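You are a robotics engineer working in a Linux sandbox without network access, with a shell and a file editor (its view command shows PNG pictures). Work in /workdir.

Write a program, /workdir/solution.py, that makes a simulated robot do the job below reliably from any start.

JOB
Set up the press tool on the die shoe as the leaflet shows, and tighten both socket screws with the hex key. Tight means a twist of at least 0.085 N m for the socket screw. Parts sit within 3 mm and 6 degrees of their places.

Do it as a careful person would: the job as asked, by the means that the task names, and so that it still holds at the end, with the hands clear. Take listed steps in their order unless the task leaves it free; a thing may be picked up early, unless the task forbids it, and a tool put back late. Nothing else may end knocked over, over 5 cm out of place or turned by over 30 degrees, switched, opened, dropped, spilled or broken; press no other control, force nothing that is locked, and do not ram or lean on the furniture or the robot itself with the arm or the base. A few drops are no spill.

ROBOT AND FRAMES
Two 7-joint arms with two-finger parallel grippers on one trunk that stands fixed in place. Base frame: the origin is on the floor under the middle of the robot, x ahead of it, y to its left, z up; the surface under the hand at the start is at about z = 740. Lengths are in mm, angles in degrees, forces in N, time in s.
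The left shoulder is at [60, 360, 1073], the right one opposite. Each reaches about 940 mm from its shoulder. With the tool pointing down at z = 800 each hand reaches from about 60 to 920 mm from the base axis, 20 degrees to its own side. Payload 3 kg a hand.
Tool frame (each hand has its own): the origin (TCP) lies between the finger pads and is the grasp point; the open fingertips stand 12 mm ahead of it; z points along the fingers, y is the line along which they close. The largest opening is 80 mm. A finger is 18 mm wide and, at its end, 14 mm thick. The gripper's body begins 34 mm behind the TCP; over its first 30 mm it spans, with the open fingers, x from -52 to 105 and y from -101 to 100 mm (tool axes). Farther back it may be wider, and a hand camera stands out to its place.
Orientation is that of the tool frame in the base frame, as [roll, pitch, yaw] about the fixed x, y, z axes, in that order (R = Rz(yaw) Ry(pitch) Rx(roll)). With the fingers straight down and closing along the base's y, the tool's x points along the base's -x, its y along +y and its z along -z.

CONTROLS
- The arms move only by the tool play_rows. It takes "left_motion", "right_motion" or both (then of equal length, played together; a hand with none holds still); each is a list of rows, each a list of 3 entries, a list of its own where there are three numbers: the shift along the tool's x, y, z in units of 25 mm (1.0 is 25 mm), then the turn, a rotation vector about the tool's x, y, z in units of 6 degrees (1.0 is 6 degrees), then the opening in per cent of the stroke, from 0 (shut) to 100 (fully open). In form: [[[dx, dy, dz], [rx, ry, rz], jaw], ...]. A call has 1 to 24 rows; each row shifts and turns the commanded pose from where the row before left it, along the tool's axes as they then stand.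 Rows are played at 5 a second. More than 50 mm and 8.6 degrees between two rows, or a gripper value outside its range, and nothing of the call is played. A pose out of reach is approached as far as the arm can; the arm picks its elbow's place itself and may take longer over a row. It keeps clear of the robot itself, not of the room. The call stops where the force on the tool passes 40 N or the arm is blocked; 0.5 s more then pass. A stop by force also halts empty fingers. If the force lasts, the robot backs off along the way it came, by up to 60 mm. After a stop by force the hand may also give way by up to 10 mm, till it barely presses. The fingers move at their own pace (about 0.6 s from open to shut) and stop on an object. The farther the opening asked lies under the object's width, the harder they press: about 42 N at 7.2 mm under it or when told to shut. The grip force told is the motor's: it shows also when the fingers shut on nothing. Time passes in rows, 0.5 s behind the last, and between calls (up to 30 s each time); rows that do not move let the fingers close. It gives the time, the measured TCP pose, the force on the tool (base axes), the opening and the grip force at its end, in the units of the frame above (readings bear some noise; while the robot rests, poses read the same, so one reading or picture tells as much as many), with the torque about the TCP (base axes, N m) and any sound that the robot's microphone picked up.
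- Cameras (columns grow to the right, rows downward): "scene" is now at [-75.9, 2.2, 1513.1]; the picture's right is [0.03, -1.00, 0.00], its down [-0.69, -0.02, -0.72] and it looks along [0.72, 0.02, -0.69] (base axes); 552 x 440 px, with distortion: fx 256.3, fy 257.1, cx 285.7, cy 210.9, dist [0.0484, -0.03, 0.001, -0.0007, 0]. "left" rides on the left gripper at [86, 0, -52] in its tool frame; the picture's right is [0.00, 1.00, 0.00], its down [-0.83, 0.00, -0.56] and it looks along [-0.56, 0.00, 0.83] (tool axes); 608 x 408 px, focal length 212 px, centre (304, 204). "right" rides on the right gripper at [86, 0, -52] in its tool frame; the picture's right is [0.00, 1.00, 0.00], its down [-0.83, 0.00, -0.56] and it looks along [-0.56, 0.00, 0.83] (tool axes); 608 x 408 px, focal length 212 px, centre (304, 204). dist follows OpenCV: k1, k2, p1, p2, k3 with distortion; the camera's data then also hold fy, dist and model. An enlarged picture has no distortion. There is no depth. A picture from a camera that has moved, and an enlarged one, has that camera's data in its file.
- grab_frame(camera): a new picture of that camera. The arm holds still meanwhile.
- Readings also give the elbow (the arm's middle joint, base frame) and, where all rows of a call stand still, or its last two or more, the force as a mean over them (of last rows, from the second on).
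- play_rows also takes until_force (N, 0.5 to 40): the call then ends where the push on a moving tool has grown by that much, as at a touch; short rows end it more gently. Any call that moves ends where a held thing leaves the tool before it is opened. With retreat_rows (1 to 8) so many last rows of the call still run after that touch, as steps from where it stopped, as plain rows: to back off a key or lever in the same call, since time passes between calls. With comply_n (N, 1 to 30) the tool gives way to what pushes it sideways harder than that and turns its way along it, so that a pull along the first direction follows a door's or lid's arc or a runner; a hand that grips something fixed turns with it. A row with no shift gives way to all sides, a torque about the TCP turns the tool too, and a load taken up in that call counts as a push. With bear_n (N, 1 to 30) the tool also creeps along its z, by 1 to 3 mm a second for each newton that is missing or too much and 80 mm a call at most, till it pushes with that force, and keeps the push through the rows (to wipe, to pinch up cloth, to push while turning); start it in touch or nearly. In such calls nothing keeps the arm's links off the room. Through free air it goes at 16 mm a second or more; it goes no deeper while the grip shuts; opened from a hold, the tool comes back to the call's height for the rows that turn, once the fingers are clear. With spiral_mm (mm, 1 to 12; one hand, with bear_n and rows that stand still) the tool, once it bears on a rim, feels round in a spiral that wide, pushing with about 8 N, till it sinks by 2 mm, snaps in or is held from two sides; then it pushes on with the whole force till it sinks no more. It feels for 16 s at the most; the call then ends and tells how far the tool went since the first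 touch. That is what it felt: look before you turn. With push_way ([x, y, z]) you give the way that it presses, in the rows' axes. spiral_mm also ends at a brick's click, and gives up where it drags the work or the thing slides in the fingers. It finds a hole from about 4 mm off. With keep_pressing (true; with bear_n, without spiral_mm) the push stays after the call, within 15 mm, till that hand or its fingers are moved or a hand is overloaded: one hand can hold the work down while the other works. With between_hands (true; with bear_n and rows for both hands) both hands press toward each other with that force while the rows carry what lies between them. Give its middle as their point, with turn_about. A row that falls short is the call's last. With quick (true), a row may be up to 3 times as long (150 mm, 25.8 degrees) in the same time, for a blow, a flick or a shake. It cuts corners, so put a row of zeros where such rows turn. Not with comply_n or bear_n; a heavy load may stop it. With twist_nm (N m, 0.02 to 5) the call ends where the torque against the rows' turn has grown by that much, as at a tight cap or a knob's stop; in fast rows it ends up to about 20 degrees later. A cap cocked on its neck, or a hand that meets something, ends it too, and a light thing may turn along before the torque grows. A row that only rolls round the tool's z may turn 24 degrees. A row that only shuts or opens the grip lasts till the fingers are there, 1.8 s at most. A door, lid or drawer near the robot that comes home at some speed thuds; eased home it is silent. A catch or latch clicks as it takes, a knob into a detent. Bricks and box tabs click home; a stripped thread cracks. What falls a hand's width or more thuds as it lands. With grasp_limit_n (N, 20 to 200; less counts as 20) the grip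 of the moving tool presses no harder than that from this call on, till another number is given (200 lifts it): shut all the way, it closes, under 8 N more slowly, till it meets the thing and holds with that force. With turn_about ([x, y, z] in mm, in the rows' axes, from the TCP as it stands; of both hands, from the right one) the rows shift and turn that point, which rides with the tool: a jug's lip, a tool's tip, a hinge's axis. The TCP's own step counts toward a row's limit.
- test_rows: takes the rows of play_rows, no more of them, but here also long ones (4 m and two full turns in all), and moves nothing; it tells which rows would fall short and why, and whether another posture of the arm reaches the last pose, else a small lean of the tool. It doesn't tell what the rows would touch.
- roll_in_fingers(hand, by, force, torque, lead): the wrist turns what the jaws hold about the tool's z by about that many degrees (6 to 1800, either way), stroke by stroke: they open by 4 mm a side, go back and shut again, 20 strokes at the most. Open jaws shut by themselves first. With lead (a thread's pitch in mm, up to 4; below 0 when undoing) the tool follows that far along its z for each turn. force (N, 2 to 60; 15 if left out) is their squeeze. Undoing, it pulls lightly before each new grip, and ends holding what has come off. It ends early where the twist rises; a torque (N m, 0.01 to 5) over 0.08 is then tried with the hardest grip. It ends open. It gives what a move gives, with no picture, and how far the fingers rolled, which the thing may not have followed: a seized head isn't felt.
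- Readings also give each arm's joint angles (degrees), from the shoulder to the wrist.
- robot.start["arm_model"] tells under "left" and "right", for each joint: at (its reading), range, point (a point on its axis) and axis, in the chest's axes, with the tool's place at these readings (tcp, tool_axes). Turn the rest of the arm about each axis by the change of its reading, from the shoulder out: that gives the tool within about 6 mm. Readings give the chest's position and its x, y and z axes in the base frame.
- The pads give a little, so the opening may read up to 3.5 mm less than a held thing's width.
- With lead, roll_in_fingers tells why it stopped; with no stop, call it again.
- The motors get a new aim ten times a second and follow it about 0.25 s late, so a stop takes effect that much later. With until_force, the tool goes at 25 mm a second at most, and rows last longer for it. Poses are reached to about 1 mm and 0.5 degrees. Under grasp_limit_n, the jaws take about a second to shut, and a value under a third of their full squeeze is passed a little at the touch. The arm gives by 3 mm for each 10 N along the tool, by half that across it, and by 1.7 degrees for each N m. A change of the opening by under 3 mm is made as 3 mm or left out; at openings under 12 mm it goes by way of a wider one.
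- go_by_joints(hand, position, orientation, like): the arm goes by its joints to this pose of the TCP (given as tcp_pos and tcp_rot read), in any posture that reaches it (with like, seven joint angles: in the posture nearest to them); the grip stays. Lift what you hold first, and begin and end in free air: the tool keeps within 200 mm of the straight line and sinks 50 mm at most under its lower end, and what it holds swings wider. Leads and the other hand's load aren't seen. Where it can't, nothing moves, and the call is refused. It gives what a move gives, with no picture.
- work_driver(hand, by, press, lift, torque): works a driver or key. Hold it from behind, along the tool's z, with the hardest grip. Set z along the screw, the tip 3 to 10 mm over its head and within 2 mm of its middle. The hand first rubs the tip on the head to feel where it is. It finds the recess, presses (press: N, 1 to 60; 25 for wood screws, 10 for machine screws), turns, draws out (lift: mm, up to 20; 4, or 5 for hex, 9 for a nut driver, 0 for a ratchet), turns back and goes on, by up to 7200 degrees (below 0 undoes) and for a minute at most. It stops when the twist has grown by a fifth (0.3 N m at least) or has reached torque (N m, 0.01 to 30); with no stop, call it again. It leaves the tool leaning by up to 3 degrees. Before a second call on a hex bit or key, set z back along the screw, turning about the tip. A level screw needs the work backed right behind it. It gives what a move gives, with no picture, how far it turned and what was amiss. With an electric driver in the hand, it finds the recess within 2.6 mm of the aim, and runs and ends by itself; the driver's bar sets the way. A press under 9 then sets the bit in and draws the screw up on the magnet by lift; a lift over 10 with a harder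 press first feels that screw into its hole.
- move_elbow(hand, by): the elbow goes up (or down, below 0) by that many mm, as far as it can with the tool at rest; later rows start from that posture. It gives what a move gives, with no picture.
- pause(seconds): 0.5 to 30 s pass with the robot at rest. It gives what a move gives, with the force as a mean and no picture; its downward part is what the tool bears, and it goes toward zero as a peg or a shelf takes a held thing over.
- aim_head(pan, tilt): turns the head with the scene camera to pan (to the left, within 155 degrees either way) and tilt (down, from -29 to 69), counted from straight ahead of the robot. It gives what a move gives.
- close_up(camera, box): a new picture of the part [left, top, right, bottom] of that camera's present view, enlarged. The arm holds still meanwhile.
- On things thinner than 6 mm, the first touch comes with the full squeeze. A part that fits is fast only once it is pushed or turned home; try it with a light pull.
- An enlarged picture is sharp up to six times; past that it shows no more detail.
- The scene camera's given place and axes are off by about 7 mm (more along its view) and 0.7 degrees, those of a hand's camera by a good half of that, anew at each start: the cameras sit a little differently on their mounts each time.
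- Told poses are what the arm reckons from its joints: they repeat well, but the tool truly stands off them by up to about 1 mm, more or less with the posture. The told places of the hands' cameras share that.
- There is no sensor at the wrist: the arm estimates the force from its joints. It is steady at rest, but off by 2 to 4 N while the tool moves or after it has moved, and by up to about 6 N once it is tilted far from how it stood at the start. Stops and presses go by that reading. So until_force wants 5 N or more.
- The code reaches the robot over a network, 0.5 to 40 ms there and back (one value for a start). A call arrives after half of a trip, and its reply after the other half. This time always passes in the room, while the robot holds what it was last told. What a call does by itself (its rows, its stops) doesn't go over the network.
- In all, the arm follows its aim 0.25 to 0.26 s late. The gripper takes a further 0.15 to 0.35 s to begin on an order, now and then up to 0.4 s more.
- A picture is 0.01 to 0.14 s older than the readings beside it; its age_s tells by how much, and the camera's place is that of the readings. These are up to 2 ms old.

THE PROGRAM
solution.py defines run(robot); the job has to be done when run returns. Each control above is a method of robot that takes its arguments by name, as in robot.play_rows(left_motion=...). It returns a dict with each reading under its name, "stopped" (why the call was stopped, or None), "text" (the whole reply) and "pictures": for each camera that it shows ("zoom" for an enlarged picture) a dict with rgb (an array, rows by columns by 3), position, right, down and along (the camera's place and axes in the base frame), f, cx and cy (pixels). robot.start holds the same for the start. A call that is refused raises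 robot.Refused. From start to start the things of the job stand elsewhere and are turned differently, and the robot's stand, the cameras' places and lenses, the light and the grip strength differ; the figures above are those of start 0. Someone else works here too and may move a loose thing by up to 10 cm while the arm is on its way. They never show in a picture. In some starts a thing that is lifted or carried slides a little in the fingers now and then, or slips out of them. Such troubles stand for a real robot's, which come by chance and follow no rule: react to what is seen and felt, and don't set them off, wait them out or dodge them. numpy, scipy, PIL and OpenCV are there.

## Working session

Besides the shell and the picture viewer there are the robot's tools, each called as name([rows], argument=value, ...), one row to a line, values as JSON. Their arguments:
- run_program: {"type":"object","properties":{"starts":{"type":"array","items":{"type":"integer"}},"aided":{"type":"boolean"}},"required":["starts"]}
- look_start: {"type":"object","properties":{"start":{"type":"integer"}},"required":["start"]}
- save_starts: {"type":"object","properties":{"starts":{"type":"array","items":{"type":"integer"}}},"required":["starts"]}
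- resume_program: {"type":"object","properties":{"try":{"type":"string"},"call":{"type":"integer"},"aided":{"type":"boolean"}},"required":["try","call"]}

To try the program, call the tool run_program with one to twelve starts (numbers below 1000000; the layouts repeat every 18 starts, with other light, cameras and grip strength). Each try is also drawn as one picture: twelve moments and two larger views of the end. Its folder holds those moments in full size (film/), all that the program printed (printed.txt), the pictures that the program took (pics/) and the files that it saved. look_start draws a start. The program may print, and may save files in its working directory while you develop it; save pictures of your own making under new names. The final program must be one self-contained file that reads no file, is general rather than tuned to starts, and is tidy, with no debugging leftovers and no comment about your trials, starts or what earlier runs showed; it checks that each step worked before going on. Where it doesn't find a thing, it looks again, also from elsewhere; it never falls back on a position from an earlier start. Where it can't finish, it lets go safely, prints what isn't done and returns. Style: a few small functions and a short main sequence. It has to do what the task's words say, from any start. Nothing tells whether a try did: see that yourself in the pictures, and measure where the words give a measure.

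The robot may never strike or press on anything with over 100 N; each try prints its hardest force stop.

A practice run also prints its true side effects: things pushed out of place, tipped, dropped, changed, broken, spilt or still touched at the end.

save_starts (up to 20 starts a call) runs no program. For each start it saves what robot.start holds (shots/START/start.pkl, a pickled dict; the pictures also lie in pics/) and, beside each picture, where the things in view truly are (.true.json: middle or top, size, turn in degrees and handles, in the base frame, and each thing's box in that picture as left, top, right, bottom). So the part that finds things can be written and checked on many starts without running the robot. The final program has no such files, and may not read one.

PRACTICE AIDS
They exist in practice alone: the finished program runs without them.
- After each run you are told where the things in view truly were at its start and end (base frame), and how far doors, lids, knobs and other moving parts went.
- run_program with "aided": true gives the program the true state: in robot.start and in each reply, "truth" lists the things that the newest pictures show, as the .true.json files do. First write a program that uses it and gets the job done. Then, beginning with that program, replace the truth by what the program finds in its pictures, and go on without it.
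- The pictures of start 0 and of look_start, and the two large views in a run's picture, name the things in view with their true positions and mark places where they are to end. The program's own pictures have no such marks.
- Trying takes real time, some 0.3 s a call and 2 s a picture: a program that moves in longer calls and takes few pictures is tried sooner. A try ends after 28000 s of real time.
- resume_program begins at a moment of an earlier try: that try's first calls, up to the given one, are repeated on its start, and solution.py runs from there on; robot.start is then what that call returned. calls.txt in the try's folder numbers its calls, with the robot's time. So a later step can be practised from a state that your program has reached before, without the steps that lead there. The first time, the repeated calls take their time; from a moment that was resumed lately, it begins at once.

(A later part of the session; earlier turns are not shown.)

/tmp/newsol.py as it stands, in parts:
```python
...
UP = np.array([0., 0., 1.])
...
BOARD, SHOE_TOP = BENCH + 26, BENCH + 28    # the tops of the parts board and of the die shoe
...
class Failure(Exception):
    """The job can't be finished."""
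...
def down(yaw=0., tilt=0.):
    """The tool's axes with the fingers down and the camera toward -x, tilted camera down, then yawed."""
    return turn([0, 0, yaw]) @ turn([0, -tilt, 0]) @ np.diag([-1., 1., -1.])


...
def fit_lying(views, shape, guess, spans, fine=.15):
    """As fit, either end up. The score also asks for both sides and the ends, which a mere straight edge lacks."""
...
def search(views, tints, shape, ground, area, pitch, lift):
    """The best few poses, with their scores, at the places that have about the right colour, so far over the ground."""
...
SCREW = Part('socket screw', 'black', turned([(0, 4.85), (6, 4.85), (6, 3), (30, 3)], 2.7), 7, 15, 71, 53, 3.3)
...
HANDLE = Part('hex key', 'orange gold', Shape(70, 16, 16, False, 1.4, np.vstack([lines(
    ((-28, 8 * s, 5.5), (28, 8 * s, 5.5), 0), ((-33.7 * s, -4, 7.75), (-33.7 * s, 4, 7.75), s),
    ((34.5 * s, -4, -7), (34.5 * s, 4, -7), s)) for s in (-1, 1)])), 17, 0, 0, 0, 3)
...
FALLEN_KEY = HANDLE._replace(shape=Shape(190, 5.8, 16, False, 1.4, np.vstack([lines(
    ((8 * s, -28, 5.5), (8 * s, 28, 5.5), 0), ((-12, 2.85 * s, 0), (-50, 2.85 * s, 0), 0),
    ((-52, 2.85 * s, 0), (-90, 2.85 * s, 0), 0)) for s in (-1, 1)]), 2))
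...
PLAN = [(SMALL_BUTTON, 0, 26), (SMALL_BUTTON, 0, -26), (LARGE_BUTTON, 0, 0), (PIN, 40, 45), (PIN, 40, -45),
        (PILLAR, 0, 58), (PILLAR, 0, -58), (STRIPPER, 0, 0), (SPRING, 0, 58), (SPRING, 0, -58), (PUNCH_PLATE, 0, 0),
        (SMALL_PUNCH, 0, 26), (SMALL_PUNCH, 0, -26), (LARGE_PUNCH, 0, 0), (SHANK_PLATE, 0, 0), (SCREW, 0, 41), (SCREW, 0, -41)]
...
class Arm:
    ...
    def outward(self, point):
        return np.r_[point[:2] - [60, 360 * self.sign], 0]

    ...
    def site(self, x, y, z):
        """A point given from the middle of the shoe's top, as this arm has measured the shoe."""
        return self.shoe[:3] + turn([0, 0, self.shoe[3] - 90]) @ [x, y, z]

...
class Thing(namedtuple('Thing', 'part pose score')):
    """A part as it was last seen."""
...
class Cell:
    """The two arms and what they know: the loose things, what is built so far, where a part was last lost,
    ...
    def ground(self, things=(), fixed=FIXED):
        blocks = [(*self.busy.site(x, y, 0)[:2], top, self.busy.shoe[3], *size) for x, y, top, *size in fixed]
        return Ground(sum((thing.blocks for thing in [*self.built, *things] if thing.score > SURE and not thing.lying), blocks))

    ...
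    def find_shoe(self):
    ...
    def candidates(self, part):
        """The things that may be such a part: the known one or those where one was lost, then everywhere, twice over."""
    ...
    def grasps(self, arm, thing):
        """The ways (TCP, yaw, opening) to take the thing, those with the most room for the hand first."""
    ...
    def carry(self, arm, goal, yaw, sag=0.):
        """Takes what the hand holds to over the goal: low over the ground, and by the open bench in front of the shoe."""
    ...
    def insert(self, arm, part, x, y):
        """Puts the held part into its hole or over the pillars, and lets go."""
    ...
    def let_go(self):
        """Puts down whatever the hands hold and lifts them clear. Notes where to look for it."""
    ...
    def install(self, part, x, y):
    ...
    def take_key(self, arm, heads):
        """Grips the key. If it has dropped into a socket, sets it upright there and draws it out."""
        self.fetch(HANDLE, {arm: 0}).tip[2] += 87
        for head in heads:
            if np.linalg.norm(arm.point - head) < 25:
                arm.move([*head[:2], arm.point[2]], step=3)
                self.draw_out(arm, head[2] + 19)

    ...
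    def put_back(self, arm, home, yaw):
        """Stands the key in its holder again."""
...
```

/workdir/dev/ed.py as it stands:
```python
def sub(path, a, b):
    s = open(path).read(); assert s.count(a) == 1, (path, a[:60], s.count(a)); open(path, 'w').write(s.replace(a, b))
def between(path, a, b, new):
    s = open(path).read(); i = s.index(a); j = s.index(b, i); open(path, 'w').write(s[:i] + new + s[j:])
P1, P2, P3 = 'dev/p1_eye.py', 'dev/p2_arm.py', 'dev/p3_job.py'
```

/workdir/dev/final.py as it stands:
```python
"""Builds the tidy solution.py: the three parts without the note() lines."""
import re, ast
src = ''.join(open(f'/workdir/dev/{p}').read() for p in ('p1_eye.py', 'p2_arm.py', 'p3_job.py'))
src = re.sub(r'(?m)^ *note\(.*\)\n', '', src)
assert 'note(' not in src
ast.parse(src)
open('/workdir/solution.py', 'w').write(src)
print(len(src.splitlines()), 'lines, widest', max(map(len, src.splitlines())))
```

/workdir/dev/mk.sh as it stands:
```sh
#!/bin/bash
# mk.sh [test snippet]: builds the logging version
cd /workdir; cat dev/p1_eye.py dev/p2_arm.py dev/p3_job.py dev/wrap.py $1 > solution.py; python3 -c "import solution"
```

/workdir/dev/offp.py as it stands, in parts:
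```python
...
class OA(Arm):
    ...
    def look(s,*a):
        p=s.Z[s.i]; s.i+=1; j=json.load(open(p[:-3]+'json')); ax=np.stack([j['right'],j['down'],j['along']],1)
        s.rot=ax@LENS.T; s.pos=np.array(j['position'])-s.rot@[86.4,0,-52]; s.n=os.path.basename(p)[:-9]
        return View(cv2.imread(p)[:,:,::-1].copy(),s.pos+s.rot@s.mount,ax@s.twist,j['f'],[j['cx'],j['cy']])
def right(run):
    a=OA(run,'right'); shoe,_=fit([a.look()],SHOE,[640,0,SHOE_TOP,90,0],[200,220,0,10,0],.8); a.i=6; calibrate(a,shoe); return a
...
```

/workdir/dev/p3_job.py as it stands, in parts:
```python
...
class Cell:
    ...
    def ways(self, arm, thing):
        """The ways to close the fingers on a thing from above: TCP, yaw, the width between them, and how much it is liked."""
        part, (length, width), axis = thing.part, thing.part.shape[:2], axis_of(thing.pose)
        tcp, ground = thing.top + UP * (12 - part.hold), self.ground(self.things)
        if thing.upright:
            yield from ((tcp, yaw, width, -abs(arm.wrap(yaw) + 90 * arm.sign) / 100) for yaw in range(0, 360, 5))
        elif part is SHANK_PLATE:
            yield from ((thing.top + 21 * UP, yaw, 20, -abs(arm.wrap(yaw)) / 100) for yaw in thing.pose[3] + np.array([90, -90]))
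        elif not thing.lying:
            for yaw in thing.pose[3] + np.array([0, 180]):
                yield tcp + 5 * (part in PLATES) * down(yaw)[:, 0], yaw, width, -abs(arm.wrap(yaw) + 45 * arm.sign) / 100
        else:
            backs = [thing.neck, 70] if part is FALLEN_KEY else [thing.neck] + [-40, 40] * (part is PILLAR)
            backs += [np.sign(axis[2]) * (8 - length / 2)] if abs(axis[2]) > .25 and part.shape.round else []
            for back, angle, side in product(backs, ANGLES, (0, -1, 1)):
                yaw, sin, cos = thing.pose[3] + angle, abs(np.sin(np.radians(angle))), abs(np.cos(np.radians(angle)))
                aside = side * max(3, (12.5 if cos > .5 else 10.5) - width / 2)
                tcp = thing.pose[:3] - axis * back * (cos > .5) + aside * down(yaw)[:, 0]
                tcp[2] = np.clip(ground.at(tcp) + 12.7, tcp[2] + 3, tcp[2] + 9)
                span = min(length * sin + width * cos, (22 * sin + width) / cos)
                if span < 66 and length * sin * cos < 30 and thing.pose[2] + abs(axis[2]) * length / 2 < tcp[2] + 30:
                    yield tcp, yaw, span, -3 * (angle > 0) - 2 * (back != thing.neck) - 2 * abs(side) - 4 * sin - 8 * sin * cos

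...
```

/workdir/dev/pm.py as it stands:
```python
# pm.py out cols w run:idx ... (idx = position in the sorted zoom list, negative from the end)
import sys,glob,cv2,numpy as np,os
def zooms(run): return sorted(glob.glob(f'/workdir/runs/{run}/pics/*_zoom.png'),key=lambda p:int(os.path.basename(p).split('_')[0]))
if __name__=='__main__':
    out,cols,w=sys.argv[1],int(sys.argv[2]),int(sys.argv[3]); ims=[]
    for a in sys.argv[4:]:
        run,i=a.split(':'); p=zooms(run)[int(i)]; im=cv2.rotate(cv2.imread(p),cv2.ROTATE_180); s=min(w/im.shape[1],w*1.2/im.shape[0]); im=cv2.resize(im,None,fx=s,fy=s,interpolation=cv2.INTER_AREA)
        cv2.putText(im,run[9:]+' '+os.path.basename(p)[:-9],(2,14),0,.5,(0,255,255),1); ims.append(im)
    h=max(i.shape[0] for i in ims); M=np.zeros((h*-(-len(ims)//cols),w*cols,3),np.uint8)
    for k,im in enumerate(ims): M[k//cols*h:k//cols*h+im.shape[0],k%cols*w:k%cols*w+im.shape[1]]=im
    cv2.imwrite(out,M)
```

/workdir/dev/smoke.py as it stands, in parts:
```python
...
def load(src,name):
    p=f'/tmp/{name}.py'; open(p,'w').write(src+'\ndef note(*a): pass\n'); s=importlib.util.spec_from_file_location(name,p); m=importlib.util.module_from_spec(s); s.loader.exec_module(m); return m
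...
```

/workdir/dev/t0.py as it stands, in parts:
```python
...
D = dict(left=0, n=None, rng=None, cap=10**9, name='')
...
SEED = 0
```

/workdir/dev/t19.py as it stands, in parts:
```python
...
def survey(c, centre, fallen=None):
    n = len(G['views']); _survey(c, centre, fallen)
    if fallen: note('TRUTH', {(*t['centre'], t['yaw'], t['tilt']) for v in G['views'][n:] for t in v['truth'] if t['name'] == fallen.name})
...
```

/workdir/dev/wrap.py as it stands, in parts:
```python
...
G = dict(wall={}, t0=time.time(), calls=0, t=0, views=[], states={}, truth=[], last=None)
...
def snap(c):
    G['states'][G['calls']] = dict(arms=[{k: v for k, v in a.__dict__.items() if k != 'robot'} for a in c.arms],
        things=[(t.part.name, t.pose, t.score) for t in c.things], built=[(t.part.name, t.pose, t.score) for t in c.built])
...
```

View /tmp/m.png

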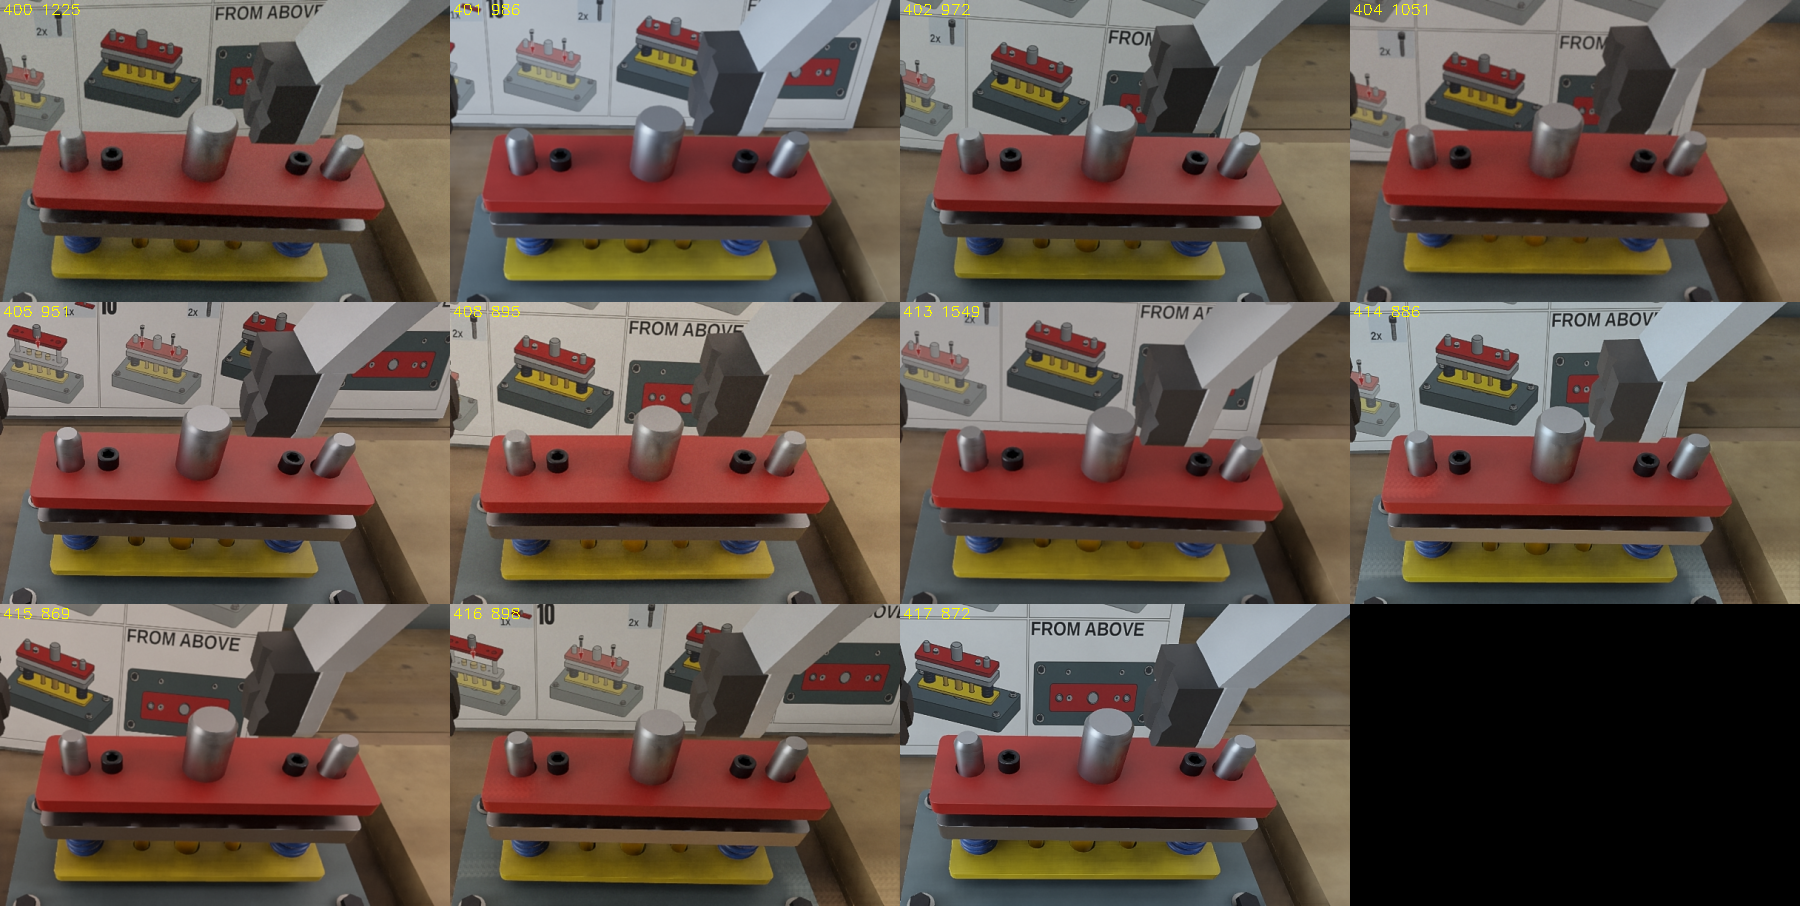

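View /workdir/runs/056_start403/film.png

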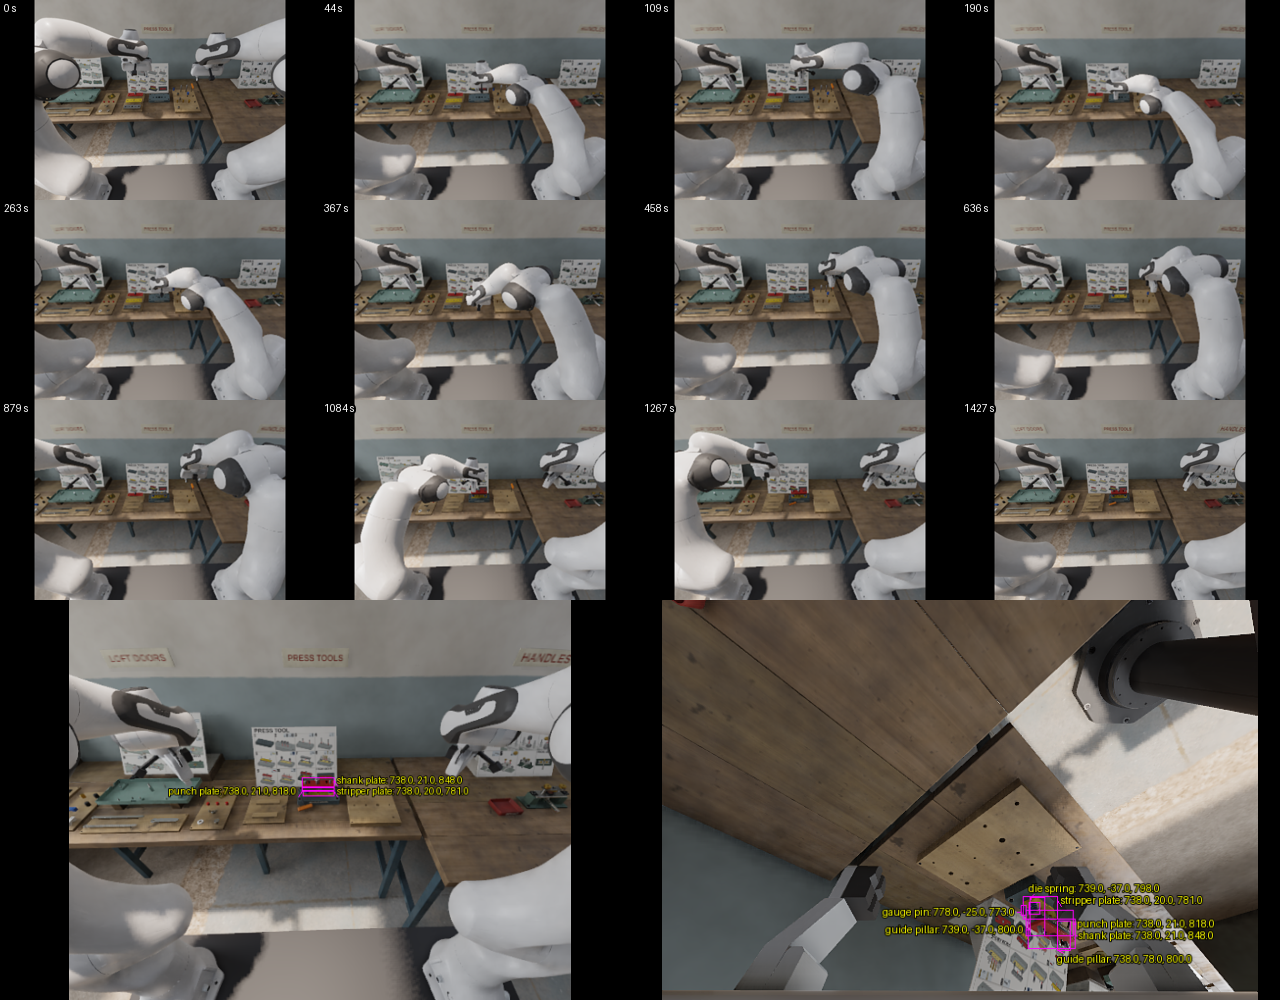

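```bash
cd /workdir && python3 - <<'E'
import sys,json,os; sys.path.insert(0,'dev')
from pm import zooms
Z=zooms('056_start403')
print([(i,os.path.basename(p)[:-9],round(json.load(open(p[:-3]+'json'))['f'])) for i,p in enumerate(Z)][-62:])
E
```

```text
[(136, '624', 1236), (137, '628', 892), (138, '639', 310), (139, '641', 325), (140, '643', 313), (141, '645', 324), (142, '648', 857), (143, '650', 857), (144, '662', 1124), (145, '664', 1124), (146, '676', 682), (147, '678', 682), (148, '692', 1254), (149, '694', 1273), (150, '699', 1467), (151, '702', 1018), (152, '709', 692), (153, '711', 692), (154, '726', 1292), (155, '728', 1292), (156, '730', 562), (157, '734', 534), (158, '745', 313), (159, '747', 325), (160, '749', 312), (161, '751', 325), (162, '756', 312), (163, '758', 327), (164, '760', 312), (165, '762', 325), (166, '765', 314), (167, '767', 325), (168, '769', 313), (169, '771', 325), (170, '774', 310), (171, '776', 324), (172, '778', 308), (173, '781', 323), (174, '784', 310), (175, '786', 324), (176, '788', 310), (177, '790', 324), (178, '795', 308), (179, '797', 324), (180, '799', 309), (181, '801', 323), (182, '805', 312), (183, '807', 325), (184, '809', 312), (185, '811', 325), (186, '815', 310), (187, '817', 327), (188, '819', 310), (189, '821', 325), (190, '824', 311), (191, '826', 325), (192, '828', 312), (193, '830', 325), (194, '834', 305), (195, '836', 323), (196, '838', 310), (197, '840', 323)]
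```

```bash
cd /workdir && python3 dev/pm.py /tmp/m.png 2 800 056_start403:158 056_start403:159 056_start403:160 056_start403:161; cat > /tmp/k6.py <<'E'
import sys; sys.path.insert(0,'/workdir/dev')
from offp import *
a=right('056_start403'); print(a.shoe)
class C(Cell):
    def __init__(s):
        s.left=s.right=s.busy=a; s.arms=(a,a); s.things=[]; s.mirages=[]; s.emptied=[]; s.first_views={}
        s.built=[Thing(p,np.r_[a.site(x,y,p.foot+p.shape.height/2),a.shoe[3],90*p.shape.round],1.) for p,x,y in PLAN]
    def use(s,arm): return a
a.travel=lambda *k,**kw: None; a.lower=lambda *k,**kw: 0
c=C()
a.i=15; F=c.first_views[a.shoe[1]]=[a.look() for _ in range(4)]
for i0 in 158,166:
  a.i=i0; V=[a.look() for _ in range(4)]; centre=np.mean([v.pos for v in V],0); area=(centre[:2],np.array([180,140])); print(centre)
  for pose,m in search(V,HANDLE.tints,HANDLE.shape,c.ground(),area,0,0):
    print(pose,'%.2f'%m,'ref %.2f'%fit_lying(F,HANDLE.shape,pose,[1,1,2,1,2],.4)[1],fit_lying(V, FALLEN_KEY.shape, np.r_[pose[:3], pose[3] + 90, 0], [2, 2, 2, 3, 35]))
E
python3 /tmp/k6.py
```

```text
[738.   19.5 768.   90.2]
[ 642.8  -44.6 1043.6]
[665.1  79.3 753.3 294.9   5.1] 0.55 ref 0.02 (array([667. ,  81.8, 753.4, 565.6, -31.3]), np.float64(0.5459472842332793))
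[688.9  15.1 757.3 467.1 -25.4] 0.24 ref 0.04 (array([684.6,  10.1, 754.6, 736.8,  33.6]), np.float64(0.07670960539863222))
[714.5  62.7 774.5 120.1   7.7] 0.21 ref 0.13 (array([714.8,  63.3, 774.4, 213. , -16.8]), np.float64(0.04258460484578938))
[708.  -40.7 773.7 446.6  -6.5] 0.22 ref 0.19 (array([708.7, -48.8, 773.3, 533.4,  34.2]), np.float64(0.10678727286202568))
[ 700.4   18.9 1043.9]
[663.9  82.6 746.7 115.5  -1.9] 0.47 ref 0.02 (array([664.2,  80.4, 748.6, 204.9, -35.3]), np.float64(0.428195317586263))
[879.2  88.6 743.3 234.6  -1.4] 0.22 ref 0.22 (array([876.2,  91.6, 747. , 507.3,  31.8]), np.float64(0.11231621419350932))
[864.   47.6 749.1 350.9  -5. ] 0.20 ref 0.36 (array([867.6,  43. , 743.8, 622.5, -17.7]), np.float64(0.20358877470999054))
[689.4  14.7 757.1 286.2  25.3] 0.24 ref 0.04 (array([687.2,  12.1, 757.9, 376. , -13.5]), np.float64(0.05459127539680118))
```

View /tmp/m.png

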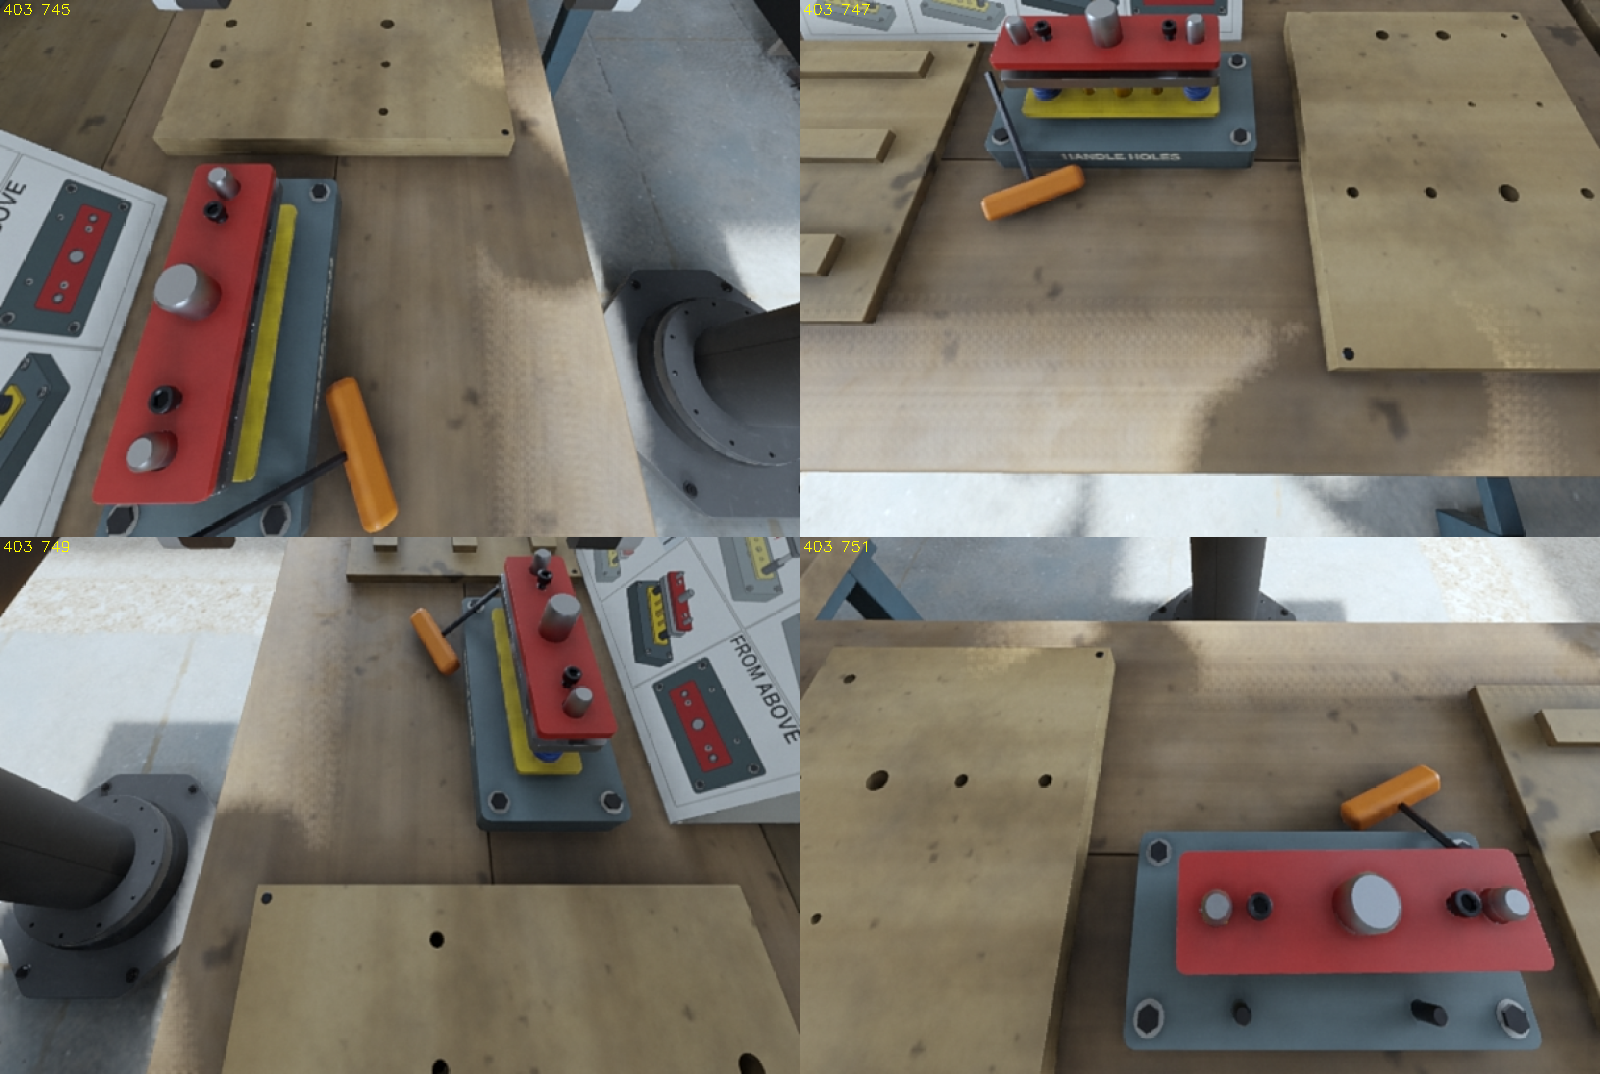

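```bash
cd /workdir && python3 - <<'E'
import sys; sys.path.insert(0,'dev')
from ed import *
sub(P3,"""        else:
            backs = [thing.neck, 70]""","""        else:
            if part is FALLEN_KEY:    # by its handle, for when there is no room at the shaft
                for angle, aside in (0, 0), (180, 0), *product((90, -90), (22, -22)):
                    yaw = thing.pose[3] + angle
                    yield thing.pose[:3] + 6 * UP + aside * down(yaw)[:, 0], yaw, 22 if aside else 66, -6
            backs = [thing.neck, 70]""")
sub(P3,"pose[3] + 90, 0], [2, 2, 2, 3, 35]))","pose[3] + 90, 0], [2, 2, 4, 3, 70]))")
E
python3 dev/final.py; cat > /tmp/k7.py <<'E'
import sys; sys.path.insert(0,'/workdir'); import solution; sys.path.insert(0,'/workdir/dev')
from offp import *
import time
for run,i0 in ('056_start403',158),('055_start305',199):
    a=right(run)
    class C(Cell):
        def __init__(s):
            s.left=s.right=s.busy=a; s.arms=(a,a); s.things=[]; s.mirages=[]; s.emptied=[]; s.first_views={}
            s.built=[Thing(p,np.r_[a.site(x,y,p.foot+p.shape.height/2),a.shoe[3],90*p.shape.round],1.) for p,x,y in PLAN]
        def use(s,arm): return a
    a.travel=lambda *k,**kw: None; a.lower=lambda *k,**kw: 0
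    c=C(); a.i=15; c.first_views[a.shoe[1]]=[a.look() for _ in range(4)]
    t0=time.time(); a.i=i0; c.survey(a.site(-60,0,0),HANDLE); print(time.time()-t0)
    for t in c.things:
        for a.sign in 1,-1: print(t.part is FALLEN_KEY,t.pose,t.score,c.grasps(a,t)[:4])
E
python3 /tmp/k7.py; cat dev/t19.py; cat dev/lf.sh
```

```text
1146 lines, widest 130
7.98715877532959
True [667.3  82.  752.7 205.5 -32.3] 0.3249612947789634 [(array([657.8, 101.9, 758.7]), np.float64(295.4633106946779), 26), (array([657.8, 101.9, 758.7]), np.float64(295.4633106946779), 30), (array([657.8, 101.9, 758.7]), np.float64(295.4633106946779), 36), (array([667.3,  82. , 758.7]), np.float64(385.4633106946779), 80)]
True [667.3  82.  752.7 205.5 -32.3] 0.3249612947789634 [(array([657.8, 101.9, 758.7]), np.float64(295.4633106946779), 26), (array([657.8, 101.9, 758.7]), np.float64(295.4633106946779), 30), (array([657.8, 101.9, 758.7]), np.float64(115.46331069467789), 30), (array([657.8, 101.9, 758.7]), np.float64(115.46331069467789), 26)]
False [741.  -35.1 935.7  81.5  14. ] 0.20409035621597457 [(array([741. , -35.1, 938.7]), np.float64(261.53031561492253), 30), (array([741. , -35.1, 938.7]), np.float64(81.53031561492256), 30), (array([741. , -35.1, 938.7]), np.float64(261.53031561492253), 24), (array([741. , -35.1, 938.7]), np.float64(81.53031561492256), 24)]
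False [741.  -35.1 935.7  81.5  14. ] 0.20409035621597457 [(array([741. , -35.1, 938.7]), np.float64(81.53031561492256), 30), (array([741. , -35.1, 938.7]), np.float64(81.53031561492256), 24), (array([741. , -35.1, 938.7]), np.float64(81.53031561492256), 20)]
10.60934042930603
True [730.1  99.3 855.3 422.2  22.7] 0.33024926866803844 [(array([710.7, 109.5, 861.3]), np.float64(332.2056863682336), 26), (array([710.7, 109.5, 861.3]), np.float64(332.2056863682336), 30), (array([710.7, 109.5, 861.3]), np.float64(332.2056863682336), 36), (array([730.1,  99.3, 861.3]), np.float64(602.2056863682336), 80)]
True [730.1  99.3 855.3 422.2  22.7] 0.33024926866803844 [(array([710.7, 109.5, 861.3]), np.float64(512.2056863682336), 26), (array([710.7, 109.5, 861.3]), np.float64(332.2056863682336), 26), (array([710.7, 109.5, 861.3]), np.float64(512.2056863682336), 30), (array([710.7, 109.5, 861.3]), np.float64(332.2056863682336), 30)]
# ==== drop harness
import zlib
D = dict(left=0, n=None, rng=None, cap=10**9, name='')
_take, _play, _survey = Cell.take, Arm.play, Cell.survey
def take(c, arm, thing, grasps):
    _take(c, arm, thing, grasps)
    if D['left'] and D['n'] is None and not thing.lying: D['n'] = int(D['rng'].integers(3, 48))
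def play(s, rows, **o):
    if G['calls'] > D['cap']: D['cap'] = 10**9; raise Failure('HARNESS cap')
    if s.held and D['n'] is not None and not o:
        if len(rows) > D['n']:
            k, D['n'] = D['n'], None; D['left'] -= 1
            rows = (rows + [(0 * UP, 0 * UP)] * 3)[:k + 3]
            rows = [[list(np.divide(a, 25)), list(np.divide(b, 6)), 0 if i < k else min(100, (s.held + 12) / .8)] for i, (a, b) in enumerate(rows)][-24:]
            s.read(s.robot.play_rows(**{s.side + '_motion': rows})); note('DROP', s.point)
            s.held, s.tip = 0., np.zeros(3); raise Trouble('HARNESS drop')
        D['n'] -= len(rows)
    if not s.held: D['n'] = None
    return _play(s, rows, **o)
def survey(c, centre, fallen=None):
    n = len(G['views']); _survey(c, centre, fallen)
    if fallen: note('TRUTH', {(*t['centre'], t['yaw'], t['tilt']) for v in G['views'][n:] for t in v['truth'] if t['name'] == fallen.name})
Cell.take, Arm.play, Cell.survey = take, play, survey
def steps(c, drops, last=17):
    D['rng'] = np.random.default_rng(zlib.crc32(c.right.shoe.tobytes()) + SEED)
    for step in PLAN[len(c.built):last]:
        D['left'] = drops(step[0]); D['cap'] = G['calls'] + 60 + 130 * D['left']
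        try: c.install(*step)
        except (Failure, Trouble) as e:
            print('FAILED', step[0].name, e); D['cap'] = 10**9; c.let_go(); c.lost = None
            if step[0] in (PILLAR, SPRING, PUNCH_PLATE, SHANK_PLATE): return
            c.built.append(Thing(step[0], np.array([0, 0, 0, 0, 90.]), 0))
SEED = 0

def job(robot):
    c = restore(robot, '039_start7', 581); arm = c.right
    key = next(c.candidates(HANDLE)); heads = [t.top for t in c.built if t.part is SCREW]
    def get():
        D['cap'] = G['calls'] + 260
        for _ in range(8):
            try:
                c.take_key(arm, heads); return
            except Trouble as t: print('T', t); c.let_go()
        raise Failure('no key')
    for goal, yaw in CASES(heads, arm):
        get(); snap(c); print('== held', G['calls'], flush=True); 
        c.carry(arm, goal, yaw)
        if goal[2] > 800: arm.move(goal)
        c.find_tip(arm); note('DROP', arm.point); arm.grip(30); arm.stay(3); arm.jaw = 0.; snap(c); c.let_go()
    get(); c.stroke(arm, heads[0]); c.stroke(arm, heads[1]); c.put_back(arm, np.r_[key.pose[:2], BOARD], (key.pose[3] + 45) % 180 - 45)
CASES = lambda heads, arm: [(heads[1] + 17 * UP, 150), (heads[0] + [0, 0, 6], -50), (heads[0] + [-12, 2, 17], 100), (heads[1] + [-45, 0, 17], 170)]
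#!/bin/bash
# lf.sh RUN from to: condensed log between call numbers
grep -v -E "^ +[0-9]+ (q |TRUE in|cal |shoe |hole|in hand|unw|end |stroke|head|press|grasps${X})" /workdir/runs/$1/log.txt | sed -e 's/\.0\b//g' -e 's/  */ /g' -e 's/\(\.[0-9]\)[0-9]*/\1/g' -e 's/approached as far as the arm can: //' | cut -c1-${W:-190} | awk -v a=$2 -v b=$3 '{n=($1=="==")?$2:$1; if (n ~ /^[0-9]+$/) c=n+0; if (c>=a && c<=b) print}'
```

```bash
cd /workdir && cp dev/t0.py dev/t22.py && cat >> dev/t22.py <<'E'
def key_drops(c, count):
    arm = c.right; snap(c); key = next(c.candidates(HANDLE)); heads = [t.top for t in c.built if t.part is SCREW]
    rng = np.random.default_rng(zlib.crc32(c.right.shoe.tobytes()) + SEED)
    home, yaw = np.r_[key.pose[:2], BOARD], (key.pose[3] + 45) % 180 - 45
    out = arm.outward(heads[1]); start = np.degrees(np.arctan2(out[1], out[0])) + 170
    for k in range(count):
        snap(c); print('== drop', k, G['calls'], flush=True); D['cap'] = G['calls'] + 300
        try:
            c.take_key(arm, heads); D['left'], D['n'] = 1, int(rng.integers(7, 36))
            c.carry(arm, heads[1], start); c.carry(arm, home, yaw)
        except Trouble as t: print('T', t); c.let_go()
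        D['left'], D['n'] = 0, None; snap(c)
        for _ in range(12):
            try:
                if not arm.held: c.take_key(arm, heads)
                c.put_back(arm, home, yaw); break
            except Trouble as t:
                print(' T', t)
                if not arm.held: c.let_go()
        else: raise Failure('no key')
        print('OK', k, G['calls'], flush=True)
        c.things, c.lost, c.mirages = [key], None, []
def job(robot):
    c = Cell(robot); c.find_shoe()
    try:
        for step in PLAN: c.install(*step)
        key_drops(c, 4)
    except (Failure, Trouble) as e: print('FAILED', G['calls'], e); D['cap'] = 10**9; snap(c); c.let_go()
E
dev/mk.sh dev/t22.py
```

```text
(no output)
```

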